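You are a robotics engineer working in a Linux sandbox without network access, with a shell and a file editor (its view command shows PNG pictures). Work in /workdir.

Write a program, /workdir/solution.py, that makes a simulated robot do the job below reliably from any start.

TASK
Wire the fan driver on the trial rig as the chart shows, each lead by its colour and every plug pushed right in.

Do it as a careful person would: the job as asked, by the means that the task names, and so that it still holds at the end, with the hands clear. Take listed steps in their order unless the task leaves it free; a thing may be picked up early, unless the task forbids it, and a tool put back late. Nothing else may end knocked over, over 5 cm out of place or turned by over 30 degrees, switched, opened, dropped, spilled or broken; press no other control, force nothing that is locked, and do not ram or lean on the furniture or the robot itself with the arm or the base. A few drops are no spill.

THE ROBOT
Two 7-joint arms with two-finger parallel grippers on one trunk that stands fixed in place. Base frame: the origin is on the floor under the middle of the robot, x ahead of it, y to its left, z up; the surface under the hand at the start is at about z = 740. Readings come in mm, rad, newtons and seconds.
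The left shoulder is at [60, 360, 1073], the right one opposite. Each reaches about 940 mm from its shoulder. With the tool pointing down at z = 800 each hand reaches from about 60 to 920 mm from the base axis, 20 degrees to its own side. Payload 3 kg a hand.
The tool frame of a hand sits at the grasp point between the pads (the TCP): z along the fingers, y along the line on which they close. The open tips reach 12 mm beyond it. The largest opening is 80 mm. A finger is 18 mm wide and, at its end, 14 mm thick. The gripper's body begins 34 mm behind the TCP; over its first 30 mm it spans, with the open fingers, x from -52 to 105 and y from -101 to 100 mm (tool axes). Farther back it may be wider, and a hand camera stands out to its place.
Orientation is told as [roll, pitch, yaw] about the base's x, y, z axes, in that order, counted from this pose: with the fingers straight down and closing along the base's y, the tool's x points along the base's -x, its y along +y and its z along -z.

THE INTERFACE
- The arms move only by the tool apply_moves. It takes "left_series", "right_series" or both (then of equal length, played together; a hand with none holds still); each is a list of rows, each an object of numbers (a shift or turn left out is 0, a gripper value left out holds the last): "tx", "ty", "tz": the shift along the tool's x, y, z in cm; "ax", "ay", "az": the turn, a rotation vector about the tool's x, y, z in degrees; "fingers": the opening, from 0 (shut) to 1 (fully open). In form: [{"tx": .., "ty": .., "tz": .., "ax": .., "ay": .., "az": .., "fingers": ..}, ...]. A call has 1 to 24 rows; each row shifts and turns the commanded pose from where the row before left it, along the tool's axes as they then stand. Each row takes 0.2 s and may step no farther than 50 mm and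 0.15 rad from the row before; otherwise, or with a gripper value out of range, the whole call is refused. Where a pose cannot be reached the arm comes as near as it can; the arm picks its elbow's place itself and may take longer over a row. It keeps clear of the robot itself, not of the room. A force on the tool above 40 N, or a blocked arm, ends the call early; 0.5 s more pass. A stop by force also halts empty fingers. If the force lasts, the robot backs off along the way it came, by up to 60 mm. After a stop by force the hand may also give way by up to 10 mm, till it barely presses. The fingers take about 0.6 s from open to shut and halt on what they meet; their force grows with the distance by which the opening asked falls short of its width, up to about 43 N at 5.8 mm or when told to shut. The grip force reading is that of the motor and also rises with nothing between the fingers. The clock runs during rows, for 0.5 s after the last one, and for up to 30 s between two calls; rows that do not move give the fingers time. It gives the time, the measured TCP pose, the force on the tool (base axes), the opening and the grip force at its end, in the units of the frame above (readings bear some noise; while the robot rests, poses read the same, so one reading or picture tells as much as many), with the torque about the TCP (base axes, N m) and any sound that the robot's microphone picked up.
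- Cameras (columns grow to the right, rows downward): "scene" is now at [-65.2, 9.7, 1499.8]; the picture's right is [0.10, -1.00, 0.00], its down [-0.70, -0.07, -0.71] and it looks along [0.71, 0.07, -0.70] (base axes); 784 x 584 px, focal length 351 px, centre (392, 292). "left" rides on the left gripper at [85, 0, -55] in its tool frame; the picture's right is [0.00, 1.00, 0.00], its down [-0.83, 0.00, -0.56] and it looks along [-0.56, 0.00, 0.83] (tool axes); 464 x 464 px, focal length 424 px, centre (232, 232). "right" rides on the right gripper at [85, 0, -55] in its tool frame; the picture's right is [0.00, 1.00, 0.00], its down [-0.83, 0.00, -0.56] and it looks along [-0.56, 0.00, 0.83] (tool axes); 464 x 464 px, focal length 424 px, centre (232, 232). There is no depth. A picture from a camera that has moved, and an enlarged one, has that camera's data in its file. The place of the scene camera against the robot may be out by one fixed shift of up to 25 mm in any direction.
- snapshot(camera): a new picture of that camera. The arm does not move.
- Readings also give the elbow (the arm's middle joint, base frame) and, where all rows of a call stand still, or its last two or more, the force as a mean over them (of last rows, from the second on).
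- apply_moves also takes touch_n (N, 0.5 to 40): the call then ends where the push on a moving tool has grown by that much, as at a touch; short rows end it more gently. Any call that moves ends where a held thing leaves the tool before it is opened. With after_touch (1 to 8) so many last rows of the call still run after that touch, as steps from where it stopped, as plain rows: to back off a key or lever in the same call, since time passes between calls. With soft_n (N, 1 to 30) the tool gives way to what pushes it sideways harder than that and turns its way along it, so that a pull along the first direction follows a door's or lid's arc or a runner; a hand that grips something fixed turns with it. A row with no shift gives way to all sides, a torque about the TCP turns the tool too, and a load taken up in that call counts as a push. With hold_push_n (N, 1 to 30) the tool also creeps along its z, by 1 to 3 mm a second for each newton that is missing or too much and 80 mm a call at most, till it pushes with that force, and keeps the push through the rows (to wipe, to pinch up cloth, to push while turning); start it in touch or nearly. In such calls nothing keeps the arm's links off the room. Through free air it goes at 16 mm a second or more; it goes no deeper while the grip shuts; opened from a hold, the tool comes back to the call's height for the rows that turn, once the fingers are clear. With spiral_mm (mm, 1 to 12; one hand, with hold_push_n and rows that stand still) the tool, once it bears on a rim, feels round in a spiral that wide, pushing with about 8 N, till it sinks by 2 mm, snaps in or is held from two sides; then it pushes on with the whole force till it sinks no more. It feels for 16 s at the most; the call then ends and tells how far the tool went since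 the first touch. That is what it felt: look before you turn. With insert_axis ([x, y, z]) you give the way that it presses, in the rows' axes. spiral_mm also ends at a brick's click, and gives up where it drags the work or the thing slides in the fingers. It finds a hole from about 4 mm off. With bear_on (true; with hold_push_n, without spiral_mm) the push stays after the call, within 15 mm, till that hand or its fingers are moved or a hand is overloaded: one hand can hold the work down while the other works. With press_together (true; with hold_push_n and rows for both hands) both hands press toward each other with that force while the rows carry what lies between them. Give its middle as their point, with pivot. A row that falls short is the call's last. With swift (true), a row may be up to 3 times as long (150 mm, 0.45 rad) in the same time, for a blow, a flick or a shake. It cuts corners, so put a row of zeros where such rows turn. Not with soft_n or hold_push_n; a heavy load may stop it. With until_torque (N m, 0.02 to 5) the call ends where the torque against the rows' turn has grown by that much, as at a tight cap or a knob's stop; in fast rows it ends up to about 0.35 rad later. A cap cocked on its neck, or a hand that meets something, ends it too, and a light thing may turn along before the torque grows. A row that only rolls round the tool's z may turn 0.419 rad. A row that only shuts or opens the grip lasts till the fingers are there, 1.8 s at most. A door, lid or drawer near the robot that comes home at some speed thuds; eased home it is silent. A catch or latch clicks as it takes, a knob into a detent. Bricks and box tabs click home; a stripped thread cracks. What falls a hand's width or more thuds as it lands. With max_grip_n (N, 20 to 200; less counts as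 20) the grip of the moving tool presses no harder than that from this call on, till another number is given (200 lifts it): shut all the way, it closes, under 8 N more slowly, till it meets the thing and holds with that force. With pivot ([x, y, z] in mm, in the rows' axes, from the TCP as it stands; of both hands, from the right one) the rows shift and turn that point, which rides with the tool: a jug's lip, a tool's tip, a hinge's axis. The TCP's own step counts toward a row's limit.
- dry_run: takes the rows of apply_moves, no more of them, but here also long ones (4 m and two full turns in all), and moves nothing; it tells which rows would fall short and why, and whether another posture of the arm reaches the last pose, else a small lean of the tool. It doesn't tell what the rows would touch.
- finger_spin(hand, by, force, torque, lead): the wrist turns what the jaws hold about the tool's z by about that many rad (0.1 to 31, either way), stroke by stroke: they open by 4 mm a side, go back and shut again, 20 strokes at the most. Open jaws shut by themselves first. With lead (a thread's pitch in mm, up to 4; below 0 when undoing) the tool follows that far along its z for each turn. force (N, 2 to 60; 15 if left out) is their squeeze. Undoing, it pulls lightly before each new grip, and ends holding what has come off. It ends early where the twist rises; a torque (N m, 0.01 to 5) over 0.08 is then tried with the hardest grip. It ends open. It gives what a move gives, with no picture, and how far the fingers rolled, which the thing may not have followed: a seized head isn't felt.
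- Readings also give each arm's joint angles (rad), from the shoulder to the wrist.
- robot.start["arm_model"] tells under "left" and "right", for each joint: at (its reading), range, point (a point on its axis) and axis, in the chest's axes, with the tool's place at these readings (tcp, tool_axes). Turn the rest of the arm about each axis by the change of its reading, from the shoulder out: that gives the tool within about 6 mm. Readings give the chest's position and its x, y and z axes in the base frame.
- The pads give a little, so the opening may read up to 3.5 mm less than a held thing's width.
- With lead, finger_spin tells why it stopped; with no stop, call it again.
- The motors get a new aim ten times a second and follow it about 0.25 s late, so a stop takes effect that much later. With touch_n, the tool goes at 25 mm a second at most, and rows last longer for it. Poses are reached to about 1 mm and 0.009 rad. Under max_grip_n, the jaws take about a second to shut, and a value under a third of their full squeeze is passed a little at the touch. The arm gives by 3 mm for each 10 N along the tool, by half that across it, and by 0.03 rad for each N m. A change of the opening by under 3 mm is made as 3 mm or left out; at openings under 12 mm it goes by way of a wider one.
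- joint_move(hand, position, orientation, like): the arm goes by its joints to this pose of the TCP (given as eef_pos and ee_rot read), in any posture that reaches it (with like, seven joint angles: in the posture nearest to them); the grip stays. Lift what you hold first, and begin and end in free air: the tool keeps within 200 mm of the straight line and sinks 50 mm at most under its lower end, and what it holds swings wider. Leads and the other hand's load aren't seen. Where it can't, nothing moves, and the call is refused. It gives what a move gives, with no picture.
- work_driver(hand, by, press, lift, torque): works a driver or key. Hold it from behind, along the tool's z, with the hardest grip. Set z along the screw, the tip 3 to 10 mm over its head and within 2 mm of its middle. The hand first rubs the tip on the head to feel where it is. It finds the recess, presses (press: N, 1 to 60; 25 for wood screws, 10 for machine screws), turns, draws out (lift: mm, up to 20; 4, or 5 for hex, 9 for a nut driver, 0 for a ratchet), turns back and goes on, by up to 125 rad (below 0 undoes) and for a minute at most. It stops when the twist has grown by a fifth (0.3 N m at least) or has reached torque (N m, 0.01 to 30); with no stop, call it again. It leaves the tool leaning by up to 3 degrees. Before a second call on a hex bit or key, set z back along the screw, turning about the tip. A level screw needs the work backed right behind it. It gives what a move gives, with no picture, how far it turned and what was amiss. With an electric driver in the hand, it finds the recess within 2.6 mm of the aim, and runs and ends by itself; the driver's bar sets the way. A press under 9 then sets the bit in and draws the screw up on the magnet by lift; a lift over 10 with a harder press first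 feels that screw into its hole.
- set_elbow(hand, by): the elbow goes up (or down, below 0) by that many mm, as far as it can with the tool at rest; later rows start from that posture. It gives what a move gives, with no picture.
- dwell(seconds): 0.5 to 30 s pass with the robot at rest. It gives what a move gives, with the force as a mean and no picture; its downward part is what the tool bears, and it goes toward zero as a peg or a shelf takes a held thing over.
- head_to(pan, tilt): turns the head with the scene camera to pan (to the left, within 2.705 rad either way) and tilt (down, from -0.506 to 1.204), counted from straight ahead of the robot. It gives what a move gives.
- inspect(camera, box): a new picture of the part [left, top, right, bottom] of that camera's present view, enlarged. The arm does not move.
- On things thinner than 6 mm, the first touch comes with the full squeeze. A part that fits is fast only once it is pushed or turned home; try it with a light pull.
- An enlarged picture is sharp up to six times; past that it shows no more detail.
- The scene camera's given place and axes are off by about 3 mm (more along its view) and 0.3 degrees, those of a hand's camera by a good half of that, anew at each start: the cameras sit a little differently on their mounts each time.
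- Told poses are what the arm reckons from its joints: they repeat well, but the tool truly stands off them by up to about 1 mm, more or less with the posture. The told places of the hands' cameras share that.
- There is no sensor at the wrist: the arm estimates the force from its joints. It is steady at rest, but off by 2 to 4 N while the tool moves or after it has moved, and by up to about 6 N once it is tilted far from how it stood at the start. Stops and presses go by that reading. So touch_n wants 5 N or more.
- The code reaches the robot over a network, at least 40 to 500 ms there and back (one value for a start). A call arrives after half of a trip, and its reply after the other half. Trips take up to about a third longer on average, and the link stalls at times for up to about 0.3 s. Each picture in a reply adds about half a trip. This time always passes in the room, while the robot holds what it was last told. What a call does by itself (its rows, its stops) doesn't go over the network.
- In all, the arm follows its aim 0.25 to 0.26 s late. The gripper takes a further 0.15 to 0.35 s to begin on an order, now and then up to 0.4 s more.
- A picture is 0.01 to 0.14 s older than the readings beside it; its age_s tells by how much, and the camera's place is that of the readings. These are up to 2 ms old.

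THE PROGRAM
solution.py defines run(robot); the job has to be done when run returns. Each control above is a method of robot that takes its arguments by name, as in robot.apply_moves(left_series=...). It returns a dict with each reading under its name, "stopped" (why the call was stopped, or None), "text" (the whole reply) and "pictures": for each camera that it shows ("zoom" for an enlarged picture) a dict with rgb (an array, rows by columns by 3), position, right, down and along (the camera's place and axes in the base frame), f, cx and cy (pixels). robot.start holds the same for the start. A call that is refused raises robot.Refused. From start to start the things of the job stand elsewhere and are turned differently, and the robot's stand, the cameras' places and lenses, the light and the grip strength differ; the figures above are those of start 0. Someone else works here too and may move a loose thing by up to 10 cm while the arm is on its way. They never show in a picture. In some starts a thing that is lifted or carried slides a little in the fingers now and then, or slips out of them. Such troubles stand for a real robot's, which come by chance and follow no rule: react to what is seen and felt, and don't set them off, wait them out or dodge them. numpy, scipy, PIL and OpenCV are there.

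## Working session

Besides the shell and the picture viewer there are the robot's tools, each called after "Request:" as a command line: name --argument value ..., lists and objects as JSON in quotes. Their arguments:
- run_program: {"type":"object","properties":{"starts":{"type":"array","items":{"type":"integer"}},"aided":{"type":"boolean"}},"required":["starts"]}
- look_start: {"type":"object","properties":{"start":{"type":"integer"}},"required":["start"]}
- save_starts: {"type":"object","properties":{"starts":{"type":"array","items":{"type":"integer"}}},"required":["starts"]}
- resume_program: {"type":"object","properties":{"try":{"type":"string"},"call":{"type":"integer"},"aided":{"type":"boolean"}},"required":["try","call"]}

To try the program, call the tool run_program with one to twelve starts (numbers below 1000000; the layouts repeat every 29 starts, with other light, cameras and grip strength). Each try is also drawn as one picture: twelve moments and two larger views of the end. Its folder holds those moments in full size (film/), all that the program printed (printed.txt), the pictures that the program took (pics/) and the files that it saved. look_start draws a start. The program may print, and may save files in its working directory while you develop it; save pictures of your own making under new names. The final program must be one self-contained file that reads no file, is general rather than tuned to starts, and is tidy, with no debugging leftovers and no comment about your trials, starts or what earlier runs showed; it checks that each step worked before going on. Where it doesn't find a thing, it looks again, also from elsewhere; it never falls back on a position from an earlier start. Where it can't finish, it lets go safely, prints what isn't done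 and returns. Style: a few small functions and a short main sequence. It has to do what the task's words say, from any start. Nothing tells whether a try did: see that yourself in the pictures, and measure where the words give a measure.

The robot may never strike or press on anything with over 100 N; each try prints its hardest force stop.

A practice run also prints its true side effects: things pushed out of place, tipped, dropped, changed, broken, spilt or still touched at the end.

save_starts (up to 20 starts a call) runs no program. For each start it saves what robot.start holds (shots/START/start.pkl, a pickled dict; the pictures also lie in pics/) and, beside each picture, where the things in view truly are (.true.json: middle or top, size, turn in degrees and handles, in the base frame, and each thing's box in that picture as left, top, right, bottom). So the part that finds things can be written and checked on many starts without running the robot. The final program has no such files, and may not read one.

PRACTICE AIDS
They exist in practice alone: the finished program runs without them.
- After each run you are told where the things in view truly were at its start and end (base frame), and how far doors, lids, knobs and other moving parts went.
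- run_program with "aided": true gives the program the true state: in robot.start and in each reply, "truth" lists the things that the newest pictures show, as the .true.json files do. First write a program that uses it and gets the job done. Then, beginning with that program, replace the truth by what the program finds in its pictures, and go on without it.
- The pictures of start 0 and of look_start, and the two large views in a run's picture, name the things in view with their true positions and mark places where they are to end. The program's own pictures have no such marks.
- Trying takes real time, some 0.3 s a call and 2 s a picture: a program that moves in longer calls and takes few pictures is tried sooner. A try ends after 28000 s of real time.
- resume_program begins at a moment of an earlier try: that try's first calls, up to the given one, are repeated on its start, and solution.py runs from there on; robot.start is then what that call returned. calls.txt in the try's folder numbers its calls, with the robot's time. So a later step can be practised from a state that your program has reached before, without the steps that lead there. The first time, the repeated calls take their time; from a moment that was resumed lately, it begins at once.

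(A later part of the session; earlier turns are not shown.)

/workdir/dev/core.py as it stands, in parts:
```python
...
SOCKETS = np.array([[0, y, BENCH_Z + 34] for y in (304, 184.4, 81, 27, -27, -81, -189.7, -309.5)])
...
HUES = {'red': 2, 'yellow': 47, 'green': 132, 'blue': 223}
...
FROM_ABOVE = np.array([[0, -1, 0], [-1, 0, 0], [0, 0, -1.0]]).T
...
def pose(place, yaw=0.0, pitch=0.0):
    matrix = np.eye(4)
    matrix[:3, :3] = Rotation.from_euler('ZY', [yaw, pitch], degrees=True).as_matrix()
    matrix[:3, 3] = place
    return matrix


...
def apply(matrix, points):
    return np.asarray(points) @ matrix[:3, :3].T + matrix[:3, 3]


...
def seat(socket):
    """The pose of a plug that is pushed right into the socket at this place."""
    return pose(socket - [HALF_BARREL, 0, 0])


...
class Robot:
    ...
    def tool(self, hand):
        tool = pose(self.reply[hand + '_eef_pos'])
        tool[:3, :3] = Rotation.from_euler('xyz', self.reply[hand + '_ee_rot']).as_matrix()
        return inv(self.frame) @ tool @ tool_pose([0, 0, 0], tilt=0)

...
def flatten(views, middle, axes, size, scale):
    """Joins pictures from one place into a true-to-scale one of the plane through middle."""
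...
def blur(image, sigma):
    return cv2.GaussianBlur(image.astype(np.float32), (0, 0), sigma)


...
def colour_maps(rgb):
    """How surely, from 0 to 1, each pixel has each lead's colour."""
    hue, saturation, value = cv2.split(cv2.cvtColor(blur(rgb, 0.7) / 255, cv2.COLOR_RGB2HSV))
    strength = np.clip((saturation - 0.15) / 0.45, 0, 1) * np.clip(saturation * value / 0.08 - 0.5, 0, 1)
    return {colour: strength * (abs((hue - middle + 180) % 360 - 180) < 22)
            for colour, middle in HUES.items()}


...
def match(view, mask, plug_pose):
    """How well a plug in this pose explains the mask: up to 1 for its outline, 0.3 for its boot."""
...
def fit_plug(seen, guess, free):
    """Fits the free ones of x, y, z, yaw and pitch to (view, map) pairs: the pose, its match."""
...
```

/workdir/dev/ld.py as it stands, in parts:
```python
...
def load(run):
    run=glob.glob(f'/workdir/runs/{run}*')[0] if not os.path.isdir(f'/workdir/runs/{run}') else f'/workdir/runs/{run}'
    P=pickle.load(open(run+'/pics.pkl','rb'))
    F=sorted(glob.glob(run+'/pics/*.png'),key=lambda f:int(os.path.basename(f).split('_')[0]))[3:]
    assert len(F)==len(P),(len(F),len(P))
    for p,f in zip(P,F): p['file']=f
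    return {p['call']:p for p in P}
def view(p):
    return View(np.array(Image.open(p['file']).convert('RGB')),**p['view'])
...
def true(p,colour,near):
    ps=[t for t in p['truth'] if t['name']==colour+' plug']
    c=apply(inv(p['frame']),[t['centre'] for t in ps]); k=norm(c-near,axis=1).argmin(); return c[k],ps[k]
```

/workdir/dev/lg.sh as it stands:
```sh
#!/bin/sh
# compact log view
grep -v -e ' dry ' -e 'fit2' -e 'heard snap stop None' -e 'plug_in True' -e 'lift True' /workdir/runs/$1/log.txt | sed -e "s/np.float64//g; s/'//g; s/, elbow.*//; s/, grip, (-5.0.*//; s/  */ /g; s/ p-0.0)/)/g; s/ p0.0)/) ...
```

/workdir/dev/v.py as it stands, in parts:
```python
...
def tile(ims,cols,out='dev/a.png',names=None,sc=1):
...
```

```bash
cd /workdir/dev && cat > t5.py <<'EOF'
from ld import *
items=pickle.load(open('inhand.pkl','rb')); res=pickle.load(open('res4.pkl','rb'))
ims=[];names=[]
for (r,c,p),x in zip(items,res['d']):
    if abs(x[3])>3.3:
        print(x, true(p,x[0],p['tool'][p['camera']][:3,3])[1]['tilt'])
        ims.append(view(p).rgb); names.append(f'{r} {c}')
tile(ims,5,'/workdir/dev/a.png',names,sc=.7)
for r in sorted({x[5] for x in res['d']}):
    print(r,' '.join('%s%.1f/%.1f'%(x[0][0],x[7][0],x[7][2]) for x in res['d'] if x[5]==r))
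EOF
python3 t5.py
```

```text
('blue', np.float64(1.8497517420115273), np.float64(-1.3707164785832902), np.float64(-6.91536575549596), np.float32(1.0507432), '011_start0', 121, array([ 2.1, -1.7, -0.7])) 93
('green', np.float64(0.20589132841168833), np.float64(1.0722833529017635), np.float64(22.29142916611555), np.float32(0.93744063), '013_start6', 541, array([-1.3, -0.3,  2.8])) 79
('green', np.float64(1.6224970291234015), np.float64(0.2249091534041554), np.float64(4.426491452318182), np.float32(0.92849064), '013_start6', 1508, array([ 0.5, -1. ,  0.7])) 88
('green', np.float64(1.4711057273269361), np.float64(0.7977608797599487), np.float64(6.864774035701957), np.float32(0.92783844), '013_start6', 1602, array([-0.8, -1.2,  1.2])) 87
('green', np.float64(1.3050040618427659), np.float64(0.7635595755111808), np.float64(9.092148497542944), np.float32(0.90610105), '013_start6', 1696, array([-1.5, -0.9,  1.6])) 86
('green', np.float64(-0.7436745685481938), np.float64(0.45036491929636213), np.float64(-3.4539725109024095), np.float32(0.96666527), '013_start15', 341, array([ 1. , -0.3,  1.2])) 92
('green', np.float64(-0.6752269005282656), np.float64(-0.007363128143538233), np.float64(7.298104232875248), np.float32(0.93342364), '013_start15', 1026, array([ 1.8, -0.3,  1. ])) 86
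011_start0 b2.1/-0.7 r-0.3/-0.4 g2.1/-4.6 g1.5/-1.6 y-0.4/-0.7 y-2.1/2.2 b4.4/0.4 r-0.6/-1.1 g1.4/-1.6
013_start1 b-0.5/-1.0 r0.2/-0.9 y-1.7/1.8 g2.6/-0.9 b-0.8/-0.5 r-1.6/1.6 g2.2/0.5 y0.1/-0.6
013_start15 b0.8/0.3 r1.0/-0.2 y-0.1/0.3 y-7.8/-0.2 r-2.6/2.2 y-4.3/2.9 g1.0/1.2 g2.6/-1.4 b0.0/0.2 g2.3/-0.0 y-1.2/-0.5 g2.5/0.1 g2.0/0.4 g1.5/-0.1 g3.9/-0.0 g1.8/-0.0 g0.6/0.9 g-0.4/1.4 g1.8/1.0 g-0.1/1.6
013_start3 g2.6/-1.2 b0.3/-0.7 g1.0/-0.0 r0.1/-0.5 y-3.6/2.2 b-2.7/1.2 y-2.0/-0.6 r-0.4/0.8 g0.5/0.3 g0.4/0.2 g0.2/-0.2 g1.1/-0.2
013_start6 y-4.3/1.3 r-3.2/2.1 b-0.4/1.2 g0.5/0.8 b0.9/0.0 r-3.9/1.7 g0.5/0.6 y-5.2/2.3 g-1.3/2.8 g-0.7/0.4 y-4.7/2.1 g-0.2/-0.1 g0.3/0.7 g0.6/0.7 g0.9/0.6 g1.1/0.5 g0.2/0.4 g0.5/0.7 g-0.8/1.2 g-1.5/1.6
```

View /workdir/dev/a.png

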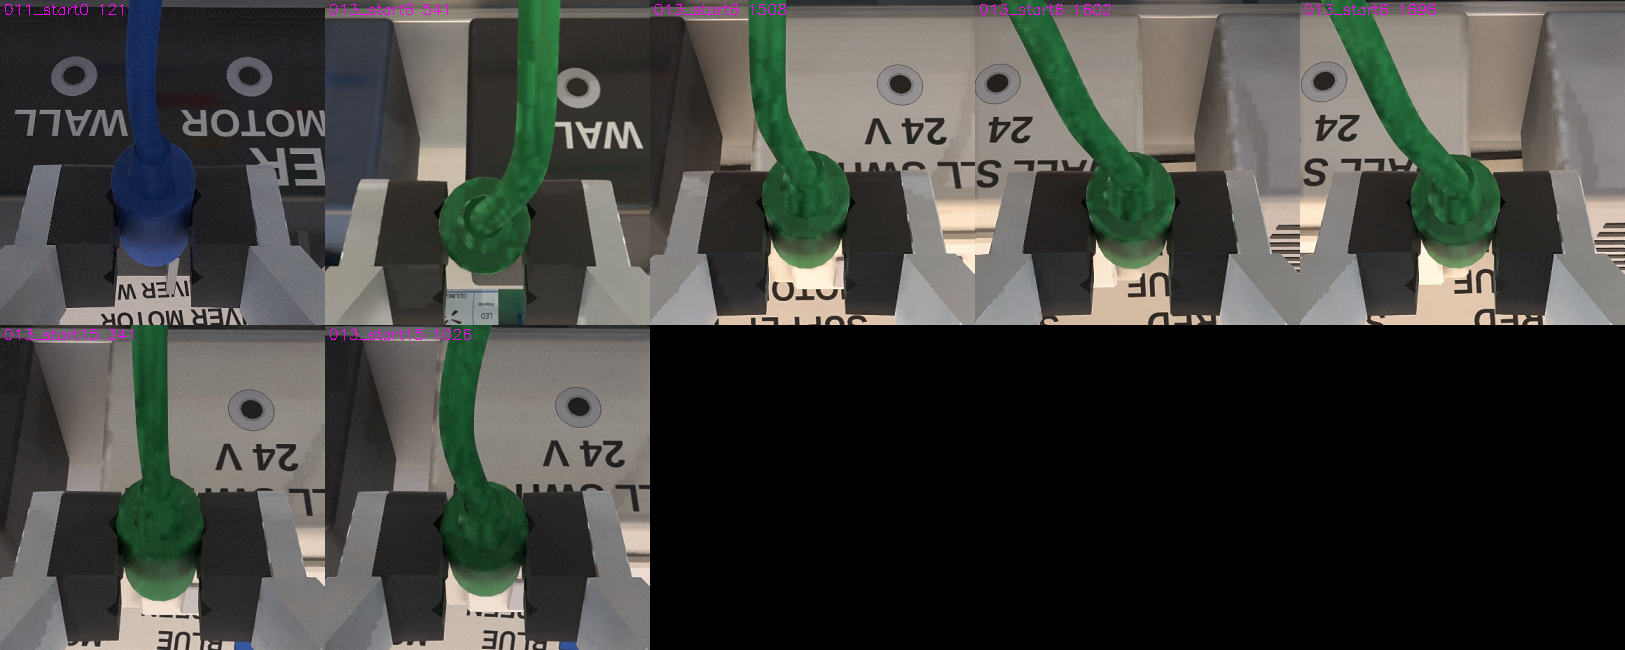

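```bash
cd /workdir && for r in 013_start15 013_start6 013_start1; do echo == $r; grep -e ' push ' runs/$r/log.txt | sed 's/  */ /g' | cut -c1-220 | head -14; done; grep -n -m3 -i 'finger_force\|grip' runs/013_start15/calls.txt | cut -c1-300; head -c 600 runs/013_start15/calls.txt
```

```text
== 013_start15
 185.6 c156 push True [-30.2 -27.3 782.1] -27.4/-1 -25.3/1 -23.5/8 -22.5/12 -21.5/20 -18.6/20* -17.5/28 -17.6/-0 end [-17.6 -27. 780.5]
 234.9 c195 push True [-28.7 27.4 781.2] -25.9/0 -23.9/5 -23.8/14 -20.6/13 -19.3/20 -16.3/18 -12.8/20* -11.2/20 -11.0/31 -11.1/-0 end [-11.1 27.3 780.4]
 283.9 c235 push False [ -31.4 -310.6 781.8] -29.0/0 -27.0/3 -25.9/8 -24.2/12 -23.2/17 -21.6/20 -18.6/22 -16.1/22 -13.5/22 -13.5/31 -31.3/-3 end [ -31.3 -309.9 780.9]
 340.9 c282 push True [-29.5 305.9 781. ] -26.9/1 -24.3/2 -22.4/5 -21.1/9 -17.4/9* -16.8/16 -16.9/26 -17.0/1 end [-17. 305.2 780.8]
 381.1 c318 push True [-29.5 82.3 780.9] -27.3/2 -25.2/5 -23.2/10 -21.1/13 -18.7/15* -18.6/24 -18.2/32 -18.4/2 end [-18.4 81.3 780.4]
 458.9 c383 push True [-32. -80.9 782.9] -29.2/1 -25.6/0 -24.1/1 -22.3/4 -19.8/9 -16.9/8* -16.8/14 -16.6/22 -14.0/27 -13.8/-1 end [-13.8 -80.6 781.8]
 502.3 c424 push True [ -31.7 -190.2 781.5] -28.6/0 -26.4/1 -24.7/7 -22.7/9 -21.9/15 -18.1/15* -17.2/23 -15.1/23 -13.0/26 -13.1/2 end [ -13.1 -190. 780.9]
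 526.6 c447 push False [ -18.4 -189.8 781.8] -18.4/6 -18.3/15 -17.5/23 -14.3/21 -12.5/25 -12.5/34 -14.0/-19 end [ -14. -190. 780.4]
 553.3 c473 push False [ -21. -189.8 781.6] -21.0/7 -19.8/14 -19.4/24 -18.1/23 -16.3/24 -14.4/24 -12.2/24 -12.2/26 -12.2/29 -15.8/-17 end [ -15.8 -189.8 780.4]
 715.9 c631 push True [ -31.2 -310. 781.8] -28.1/-1 -26.0/3 -25.2/8 -23.5/12 -21.7/15 -18.7/17* -18.3/25 -17.3/29 -17.4/-1 end [ -17.4 -309.9 781.1]
== 013_start6
 220.2 c156 push True [-27.4 81.4 780.7] -25.9/5 -23.8/10 -23.0/15 -21.9/22 -18.0/21* -17.3/29 -17.3/5 end [-17.3 81.2 781.1]
 274.8 c193 push True [-31. 26.7 781.9] -27.8/1 -26.2/5 -24.8/10 -23.6/16 -21.3/20 -18.4/21* -18.3/32 -18.4/5 end [-18.4 27.6 781.2]
 326.6 c230 push True [-30.6 -27.4 781. ] -28.0/-1 -26.2/3 -26.1/13 -22.1/15 -19.9/17 -17.7/17* -17.6/28 -17.7/2 end [-17.7 -27.1 781.7]
 429.3 c298 push True [ -31.9 -189. 783. ] -29.0/3 -26.6/4 -24.5/7 -23.1/11 -21.0/16 -18.6/16* -18.3/25 -17.7/34 -17.9/2 end [ -17.9 -189.3 782.7]
 514.1 c362 push True [-30.3 304.6 782.7] -27.3/0 -25.3/3 -23.4/6 -22.3/11 -19.9/14 -17.3/15* -17.2/23 -17.2/30 -17.4/-0 end [-17.4 305.1 781.5]
 794.6 c555 push True [-32.7 -80.1 780.7] -29.9/3 -26.7/3 -24.8/6 -23.3/11 -21.0/14 -18.3/14* -18.2/26 -18.1/33 -18.1/4 end [-18.1 -80.1 779.7]
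1005.7 c699 push True [ -26.9 -309.1 780.8] -25.4/5 -23.6/11 -22.4/15 -20.4/17 -17.9/19* -17.8/30 -17.9/1 end [ -17.9 -309.1 781.6]
1070.6 c746 push False [ -23.2 -308.2 786.4] -23.1/11 -22.9/19 -21.7/24 -20.4/29 -19.1/31 -18.0/31 -16.4/30 -15.1/30 -13.5/30 -12.3/29 -10.8/5 end [ -10.8 -309.2 784.6]
1130.7 c792 push False [ -22.6 -308.4 785.7] -22.5/11 -22.3/20 -21.0/26 -19.5/28 -18.1/30 -16.9/31 -15.3/31 -15.2/31 -15.0/33 -20.1/-6 end [ -20.1 -309.3 784.2]
== 013_start1
 222.7 c196 push True [-29.7 -27. 781.7] -26.4/1 -24.6/5 -24.6/15 -21.4/14 -20.7/21 -16.5/17* -16.4/26 -16.4/5 end [-16.4 -27.1 781.8]
 266.6 c234 push True [-30.5 26.3 782.3] -27.5/3 -24.5/5 -22.8/7 -21.2/10 -18.0/10* -16.5/16 -16.5/23 -16.4/32 -16.6/1 end [-16.6 26.7 781.8]
 306.7 c270 push True [-31.7 82.2 781.8] -28.6/1 -26.1/4 -24.6/7 -23.0/12 -19.3/11* -18.8/18 -18.6/27 -18.7/2 end [-18.7 81.5 782.1]
 347.9 c307 push True [-32.9 -81.4 782. ] -30.3/2 -27.2/3 -25.5/7 -24.0/11 -22.8/17 -21.0/18 -18.2/23* -18.1/31 -18.2/3 end [-18.2 -80.7 781.2]
 388.4 c344 push True [ -29.7 -190.5 780.2] -27.0/3 -25.9/10 -23.7/14 -22.8/20 -18.7/17* -18.3/23 -15.8/28 -15.8/7 end [ -15.8 -190.2 780.9]
 445.2 c390 push False [ -20.3 -190.4 782. ] -20.3/11 -20.1/17 -20.0/26 -17.9/30 -16.5/26 -13.6/26 -11.8/29 -11.7/36 -15.5/-15 end [ -15.5 -190.2 781.3]
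 471.9 c416 push False [ -23.3 -190.8 781.5] -23.3/10 -22.1/16 -19.7/18 -19.4/27 -17.9/27 -16.1/27 -13.7/27 -11.9/29 -11.8/32 -23.0/-1* end [ -23. -191.5 781.3]
 510.9 c453 push True [-31.8 305.9 782.7] -28.4/2 -26.1/2 -24.0/5 -22.6/10 -21.0/15 -17.7/14* -16.7/19 -16.6/29 -16.7/1 end [-16.7 306. 782. ]
 552.0 c492 push True [-36.3 186.6 782.9] -32.9/1 -29.9/2 -26.9/2 -24.8/6 -23.3/10 -22.2/15 -19.4/13* -17.7/17 -17.2/26 -17.3/3 end [-17.3 185.9 781.7]
 590.5 c528 push True [ -33.4 -309.9 781.1] -30.4/2 -27.6/2 -25.4/7 -23.7/10 -20.5/10* -20.1/18 -20.0/28 -20.1/6 end [ -20.1 -310. 781. ]
1 1.8 s apply_moves
2 3.8 s apply_moves
3 5.1 s head_to
4 5.2 s snapshot
5 5.4 s inspect
6 5.6 s inspect
7 5.8 s inspect
8 9.5 s apply_moves
9 10.6 s dwell
10 10.8 s snapshot
11 12.0 s apply_moves
12 13.1 s dwell
13 13.2 s snapshot
14 15.8 s apply_moves
15 19.1 s apply_moves
16 20.2 s dwell
17 20.4 s snapshot
18 21.5 s apply_moves
19 22.6 s dwell
20 22.8 s snapshot
21 25.2 s apply_moves
22 25.3 s inspect
23 25.9 s inspect
24 26.1 s inspect
25 26.3 s inspect
26 27.8 s dry_run
27 30.9 s apply_moves
28 32.0 s dwell
29 32.1 s snapshot
30 33.1 s apply_moves
31 34.2 s dwell
32 34.3 s snapshot
33 35.
```

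```bash
cd /workdir && sh dev/lg.sh 013_start15 200 | sed -n 1,200p | awk '$1>150 && $1<340' | head -60
```

```text
 158.1 c133 close (-239.0 28.3 y123) true [-238.3 27.2 747. ] t90
 163.2 c136 take True gap 13.0 z 754.9
 172.6 c143 sight [ 2.7 -0.2 -0.7]
 172.6 c143 held (0.9 -0.1 0.3 y0 p0.9) score 1.04 true [-51.9 -55.2 828. ] t90 vs [-50.8 -55.2 827.9]
 185.6 c156 push True [-30.2 -27.3 782.1] -27.4/-1 -25.3/1 -23.5/8 -22.5/12 -21.5/20 -18.6/20* -17.5/28 -17.6/-0 end [-17.6 -27. 780.5]
 192.1 c159 off right [ 2.8 0.6 -1.3] ang 0.2 F [ 1.1 -2.2 0.7]
 195.0 c163 SURVEY r(-183 280 y103) r(-250 -185 y-138) y(-123 291 y81) y(-218 -304 y-99) g(-140 -305 y-77) g(-153 173 y111) b(-167 -343 y-88) | in 4:-2.0,0.5
 195.0 c164 JOB (right, red, (-250.1 -185.1 y-138), socket, 3
 206.1 c170 close (-250.9 -186.0 y-138) true [-250.9 -185.7 747. ] t90
 210.4 c173 take True gap 12.7 z 755.0
 220.2 c180 sight [ 4.4 -0.1 -1.4]
 220.2 c180 held (1.0 -0.3 -0.2 y0 p0.9) score 1.07 true [-54.5 -2.1 830. ] t90 vs [-52.1 -2. 829.3]
 234.9 c195 push True [-28.7 27.4 781.2] -25.9/0 -23.9/5 -23.8/14 -20.6/13 -19.3/20 -16.3/18 -12.8/20* -11.2/20 -11.0/31 -11.1/-0 end [-11.1 27.3 780.4]
 245.3 c202 SURVEY r(-160 277 y84) y(-123 291 y81) y(-217 -303 y-99) g(-140 -305 y-77) g(-152 173 y111) b(-167 -343 y-87) | in 3:-1.3,0.4 4:-1.9,0.5
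 245.3 c203 JOB (right, yellow, (-217.5 -303.5 y-99), socket, 7
 254.2 c209 close (-217.5 -304.3 y-99) true [-217.7 -302.9 747. ] t90
 258.6 c212 take True gap 12.7 z 754.6
 267.3 c219 sight [ 0.3 -0.7 -0.8]
 267.3 c219 held (-0.0 0.2 0.3 y0 p1.4) score 1.08 true [ -54. -337.1 830. ] t90 vs [ -52.8 -337.8 829.1]
 283.9 c235 push False [ -31.4 -310.6 781.8] -29.0/0 -27.0/3 -25.9/8 -24.2/12 -23.2/17 -21.6/20 -18.6/22 -16.1/22 -13.5/22 -13.5/31 -31.3/-3 end [ -31.3 -309.9 780.9]
 289.9 c242 sight [ 1.3 -0.8 -1.6]
 289.9 c242 held (-7.8 -0.3 -0.3 y-0 p-0.2) score 1.10 true [ -63. -338.1 830. ] t92 vs [ -61.4 -338.2 828.9]
 289.9 c242 plug_in False
 296.3 c245 laid (-230.6 -284.2 747.1 y-85 p-0.1) gap 12.7
 306.8 c252 SURVEY r(-161 273 y83) y(-132 210 y83) y(-235 -280 y-41) g(-140 -306 y-77) g(-151 173 y113) b(-167 -341 y-83) | in 3:-1.3,0.0 4:-1.9,0.3
 306.8 c253 JOB (left, red, (-160.7 273.3 y83), socket, 0
 315.0 c259 close (-160.0 271.9 y84) true [-160.5 273.7 747. ] t90
 319.3 c262 take True gap 13.0 z 754.5
 327.8 c269 sight [-0.4 1. 0.8]
 327.8 c269 held (-2.6 -0.3 2.2 y0 p0.9) score 1.04 true [-50.5 275.8 830. ] t90 vs [-54.6 276.1 830.7]
```

```bash
cd /workdir/dev && cat > t6.py <<'EOF'
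from ld import *
W=('red','green','yellow','red','blue','green','blue','yellow')
RANGE={'red':(-22,22),'yellow':(25,70),'green':(90,165),'blue':(200,246)}
def hsv(rgb): return cv2.split(cv2.cvtColor(blur(rgb,0.7)/255,cv2.COLOR_RGB2HSV))
def chroma(rgb,col):
    h,s,v=hsv(rgb); a,b=RANGE[col]
    c=s*v*((h-a)%360<b-a)*(s>.2)
    top=max(np.percentile(c,98),.12)
    return np.clip((c/top-0.35)/0.3,0,1)
def two(rgb,col):
    h,s,val=hsv(rgb); a,b=RANGE[col]
    return np.interp(s,[.2,.37,.47,.65],[0,.7,.7,1])*np.clip(s*val/0.08-0.5,0,1)*((h-a)%360<b-a)
V={'old':lambda rgb,col:colour_maps(rgb)[col],'chroma':chroma,'two':two}
ims=[]
for run in ('011_start0','013_start1','013_start3','013_start6','013_start15'):
    P=load(run); calls=sorted(P)
    S=[c for c in calls if P[c]['tag']=='survey' and P[c]['camera']=='scene' and c-2 in P and P[c-2]['tag']=='survey' and P[c-2]['camera']=='scene']
    out={k:[[] for _ in W] for k in V}; neg={k:[] for k in V}
    for c in S[::2][:14]:
        views=[view(P[c-k]) for k in (2,1,0)]
        for k,col in enumerate(W):
            home=seat(SOCKETS[k]); flat=flatten(views,home[:3,3],FROM_ABOVE,(80,100),2)
            ps=[t for cc in (c-2,c-1,c) for t in P[cc]['truth'] if t['name']==col+' plug']
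            cs=np.array([t['centre'] for t in ps]); j=norm(apply(inv(P[c]['frame']),cs)-home[:3,3],axis=1).argmin()
            inn=abs(cs[j][2]-773.5)<2 and min(abs(cs[j][0]-696),abs(cs[j][0]-746))<1.1 and abs(apply(inv(P[c]['frame']),cs[j])[1]-home[1,3])<8
            for n,f in V.items():
                m=blur(f(flat.rgb,col),1.2)
                found,sc=fit_plug([(flat,m)],home,(0,1))
                if inn: out[n][k].append((found[0,3]-home[0,3],sc))
                elif cs[j][2]<760 or abs(apply(inv(P[c]['frame']),cs[j])[1]-home[1,3])>8: neg[n].append(sc)
            if inn and k==6 and len(out['old'][6])==1: ims+=[flat.rgb]+[(255*f(flat.rgb,col)).astype(np.uint8) for f in V.values()]
    print(run)
    for n in V: print('  %-6s'%n,' '.join('%d:%.1f..%.1f/%.2f'%(k,min(a)[0],max(a)[0],min(x[1] for x in a)) for k,a in enumerate(out[n]) if a),'neg max %.2f'%max(neg[n]))
tile(ims,8,'/workdir/dev/a.png')
EOF
time python3 t6.py
```

```text
011_start0
  old    0:0.0..0.0/0.00 1:1.1..1.1/0.95 2:0.0..0.2/0.86 3:0.3..0.6/0.90 4:-0.8..-0.4/0.92 5:-0.8..-0.6/0.97 6:-2.5..-2.4/0.77 7:-2.3..-2.0/0.93 neg max 0.19
  chroma 0:0.0..0.0/0.00 1:1.2..1.2/0.94 2:-0.0..0.2/0.98 3:0.1..0.5/0.97 4:-0.5..-0.3/0.98 5:-0.9..-0.7/0.97 6:-1.7..-1.6/0.99 7:-2.8..-2.6/0.98 neg max 0.45
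  two    0:0.0..0.0/0.00 1:1.2..1.2/0.91 2:-0.0..0.1/0.86 3:0.3..0.5/0.89 4:-0.6..-0.3/0.91 5:-0.6..-0.4/0.94 6:-2.5..-2.5/0.76 7:-2.3..-2.0/0.92 neg max 0.26
013_start1
  old    0:0.9..1.0/1.01 1:0.2..0.2/0.99 2:-0.6..-0.2/0.84 3:-0.6..-0.1/0.89 4:-2.3..-1.9/0.79 5:-0.8..-0.4/0.95 7:-1.4..-1.4/0.97 neg max 0.35
  chroma 0:0.9..1.0/0.94 1:0.3..0.3/0.96 2:-0.2..0.1/0.97 3:-0.1..0.2/0.96 4:-0.8..-0.5/0.98 5:-0.5..-0.3/0.96 7:-1.8..-1.8/0.95 neg max 0.46
  two    0:1.0..1.0/0.99 1:0.5..0.5/0.94 2:-0.7..-0.5/0.84 3:-0.6..-0.1/0.88 4:-2.3..-2.0/0.79 5:-0.5..-0.3/0.89 7:-1.5..-1.5/0.96 neg max 0.36
013_start3
  old    0:3.5..3.9/0.99 2:-0.3..-0.1/0.78 3:-0.4..-0.0/0.87 4:-1.0..-0.8/0.87 5:-1.5..-1.4/0.92 6:-3.6..3.1/0.60 7:-4.4..-4.0/0.92 neg max 0.27
  chroma 0:3.5..3.7/0.97 2:0.2..0.4/1.01 3:-0.2..0.1/0.97 4:-0.7..-0.5/0.97 5:-1.6..-1.2/0.96 6:-2.7..-2.4/0.97 7:-4.9..-4.5/0.96 neg max 0.38
  two    0:3.6..4.0/0.98 2:-0.3..-0.1/0.78 3:-0.3..0.1/0.87 4:-0.9..-0.6/0.86 5:-1.5..-1.3/0.89 6:-3.7..-3.4/0.64 7:-4.3..-3.9/0.91 neg max 0.36
013_start6
  old    0:0.9..1.1/0.97 2:-1.3..-0.9/0.75 3:-0.7..0.0/0.86 4:-1.4..-1.0/0.83 5:-0.6..-0.4/0.89 6:-2.8..-2.5/0.58 7:-2.5..-2.5/0.95 neg max 0.31
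  chroma 0:0.8..1.0/0.94 2:-0.7..-0.1/0.98 3:-0.3..0.3/0.98 4:-0.6..-0.4/1.00 5:-0.3..-0.1/0.99 6:-1.3..-0.8/0.97 7:-2.7..-2.7/0.97 neg max 0.50
  two    0:1.1..1.2/0.96 2:-1.3..0.4/0.73 3:-0.5..0.1/0.85 4:-1.4..-1.0/0.83 5:-0.1..0.1/0.86 6:-2.9..-2.5/0.58 7:-2.4..-2.4/0.94 neg max 0.37
013_start15
  old    0:1.4..1.6/1.00 2:-1.2..-1.0/0.80 3:-1.3..-1.0/0.88 4:-2.0..-1.4/0.89 5:-1.0..-0.7/0.95 6:-3.5..-3.5/0.72 7:-2.2..-2.1/0.94 neg max 0.41
  chroma 0:1.4..1.5/0.94 2:-0.2..0.0/1.00 3:-0.8..-0.5/0.98 4:-1.6..-0.9/0.95 5:-0.8..-0.5/0.97 6:-2.7..-2.7/1.00 7:-2.7..-2.5/0.97 neg max 0.33
  two    0:1.5..1.7/0.99 2:-1.2..-1.0/0.81 3:-1.2..-0.9/0.88 4:-2.0..-1.2/0.88 5:-0.7..-0.4/0.91 6:-3.5..-3.5/0.70 7:-2.2..-2.0/0.92 neg max 0.35
real	0m25.995s
user	0m25.582s
sys	0m0.248s
```

View /workdir/dev/a.png

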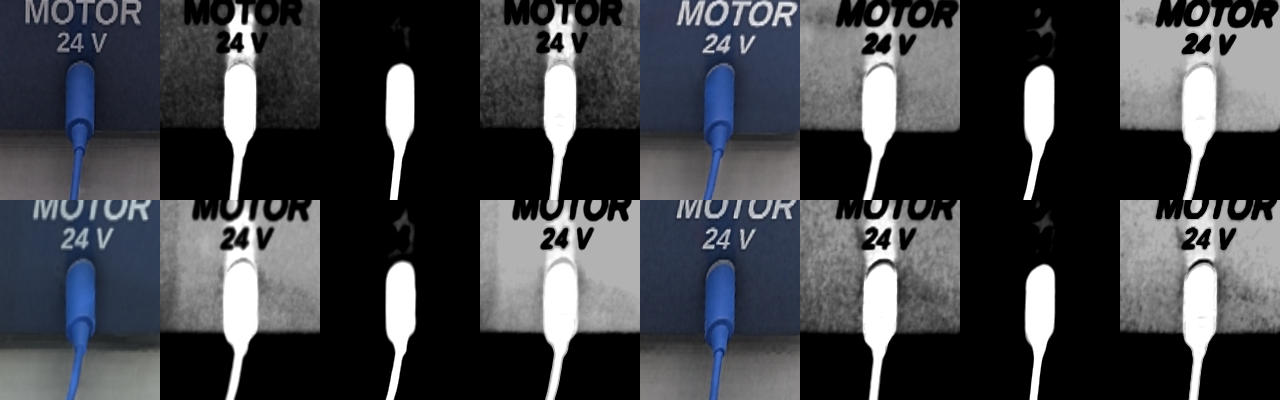

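```bash
cd /workdir/dev && cat > t7.py <<'EOF'
from ld import *
RANGE={'red':(-22,22),'yellow':(25,70),'green':(90,165),'blue':(200,246)}
def hsv(rgb): return cv2.split(cv2.cvtColor(blur(rgb,0.7)/255,cv2.COLOR_RGB2HSV))
def chroma(rgb,col):
    h,s,v=hsv(rgb); a,b=RANGE[col]
    c=s*v*((h-a)%360<b-a)*(s>.2)
    top=max(np.percentile(c,99),.12)
    return np.clip((c/top-0.3)/0.3,0,1)
def two(rgb,col):
    h,s,val=hsv(rgb); a,b=RANGE[col]
    return np.interp(s,[.2,.37,.47,.65],[0,.7,.7,1])*np.clip(s*val/0.08-0.5,0,1)*((h-a)%360<b-a)
V={'old':lambda rgb,col:colour_maps(rgb)[col],'chroma':chroma,'two':two}
R={n:[] for n in V}
for run in ('011_start0','013_start1','013_start3','013_start6','013_start15'):
    P=load(run); calls=sorted(P); cnt=0
    for a,b in zip(calls,calls[1:]):
        p,q=P[a],P[b]
        if not(p['tag'].startswith('close') and q['tag']==p['tag'] and b-a==3): continue
        col=p['tag'][6:]; tool=q['tool'][q['camera']]
        tc,t=true(q,col,(tool@pose([0,0,55]))[:3,3])
        cnt+=1
        if cnt>14 and tc[2]<770: continue
        v1,v2=view(p),view(q)
        f1=flatten([v1],tc,FROM_ABOVE,(120,120),3); f2=flatten([v2],tc,FROM_ABOVE,(120,120),3)
        m=blur(V['old'](f1.rgb,col),1.5)
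        g=max((pose(tc,y) for y in range(0,360,10)),key=lambda g:match(f1,m,g)) if tc[2]<770 else pose(tc)
        for n,f in V.items():
            s1=(f1,blur(f(f1.rgb,col),1.5)); g1,sc1=fit_plug([s1],g,(0,1,3))
            s2=(v2,blur(f(v2.rgb,col),1.5)) if n!='chroma' else (f2,blur(f(f2.rgb,col),1.5))
            g2,sc2=fit_plug([s1,s2],g1,(0,1,2,3))
            R[n].append((run+p['camera'],col,tc[2]>770,*(g1[:2,3]-tc[:2]),*(g2[:3,3]-tc),sc1,sc2))
for n in V:
    print(n); a=np.array([x[3:] for x in R[n]],float); keys=np.array([x[0] for x in R[n]]); seated=np.array([x[2] for x in R[n]]); cols=np.array([x[1] for x in R[n]])
    b=a.copy()
    for k in set(keys): b[keys==k,:5]-=np.median(a[(keys==k)&~seated,:5],0)
    print('  loose n',(~seated).sum(),'raw mean',a[~seated].mean(0)[:5],'sd',b[~seated].std(0)[:5],'max',abs(b[~seated]).max(0)[:5],'scores',np.round(a[~seated,5:].min(0),2).tolist())
    for c in HUES:
        s=seated&(cols==c)
        if s.any(): print('  seated',c,s.sum(),'mean',b[s].mean(0)[:5],'max',abs(b[s]).max(0)[:5],'scores',np.round(a[s,5:].min(0),2).tolist())
EOF
time python3 t7.py
```

```text
old
  loose n 47 raw mean [ 0.3 -0.6 -0.  -1.4 -0.7] sd [0.9 0.9 1.6 2.  1.1] max [2.6 3.1 5.7 7.4 2.7] scores [0.81, 0.85]
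  seated red 2 mean [ 1.4  0.6  0.6 -0.6  1.6] max [1.9 0.6 0.9 0.7 2.2] scores [1.04, 1.03]
  seated yellow 4 mean [ 2.7  0.8 -1.4  3.7  3.9] max [3.2 1.7 4.7 7.3 4.1] scores [0.91, 0.96]
  seated blue 6 mean [ 0.3  0.1 -0.6  2.8  2.4] max [1.6 1.8 4.8 7.4 5.5] scores [0.65, 0.63]
chroma
  loose n 47 raw mean [ 0.4 -0.6  0.1 -1.4 -0.6] sd [1.  0.9 1.6 2.  0.7] max [2.8 2.7 5.7 7.9 2.1] scores [0.9, 0.94]
  seated red 2 mean [ 1.3  0.4  2.  -0.7  0.9] max [1.8 0.5 2.4 0.7 1.5] scores [1.03, 1.05]
  seated yellow 4 mean [2.5 1.  2.5 4.  1.2] max [3.2 1.8 5.6 7.7 1.4] scores [1.04, 1.06]
  seated blue 6 mean [0.8 0.2 2.2 3.3 1.1] max [2.2 1.9 3.8 7.7 1.8] scores [1.03, 1.04]
two
  loose n 47 raw mean [ 0.3 -0.7 -0.  -1.4 -0.5] sd [1.  0.9 1.6 1.9 1. ] max [2.6 3.  5.3 7.2 2.4] scores [0.78, 0.83]
  seated red 2 mean [ 1.4  0.6  0.4 -0.6  1.7] max [1.9 0.6 0.6 0.6 2.3] scores [1.04, 1.03]
  seated yellow 4 mean [ 2.7  0.9 -2.   3.7  4.2] max [3.4 1.8 5.6 7.1 4.8] scores [0.9, 0.96]
  seated blue 6 mean [ 0.3  0.2 -0.1  2.7  1.9] max [1.6 2.  4.  7.1 4.7] scores [0.66, 0.63]
real	0m21.711s
user	0m21.094s
sys	0m0.845s
```

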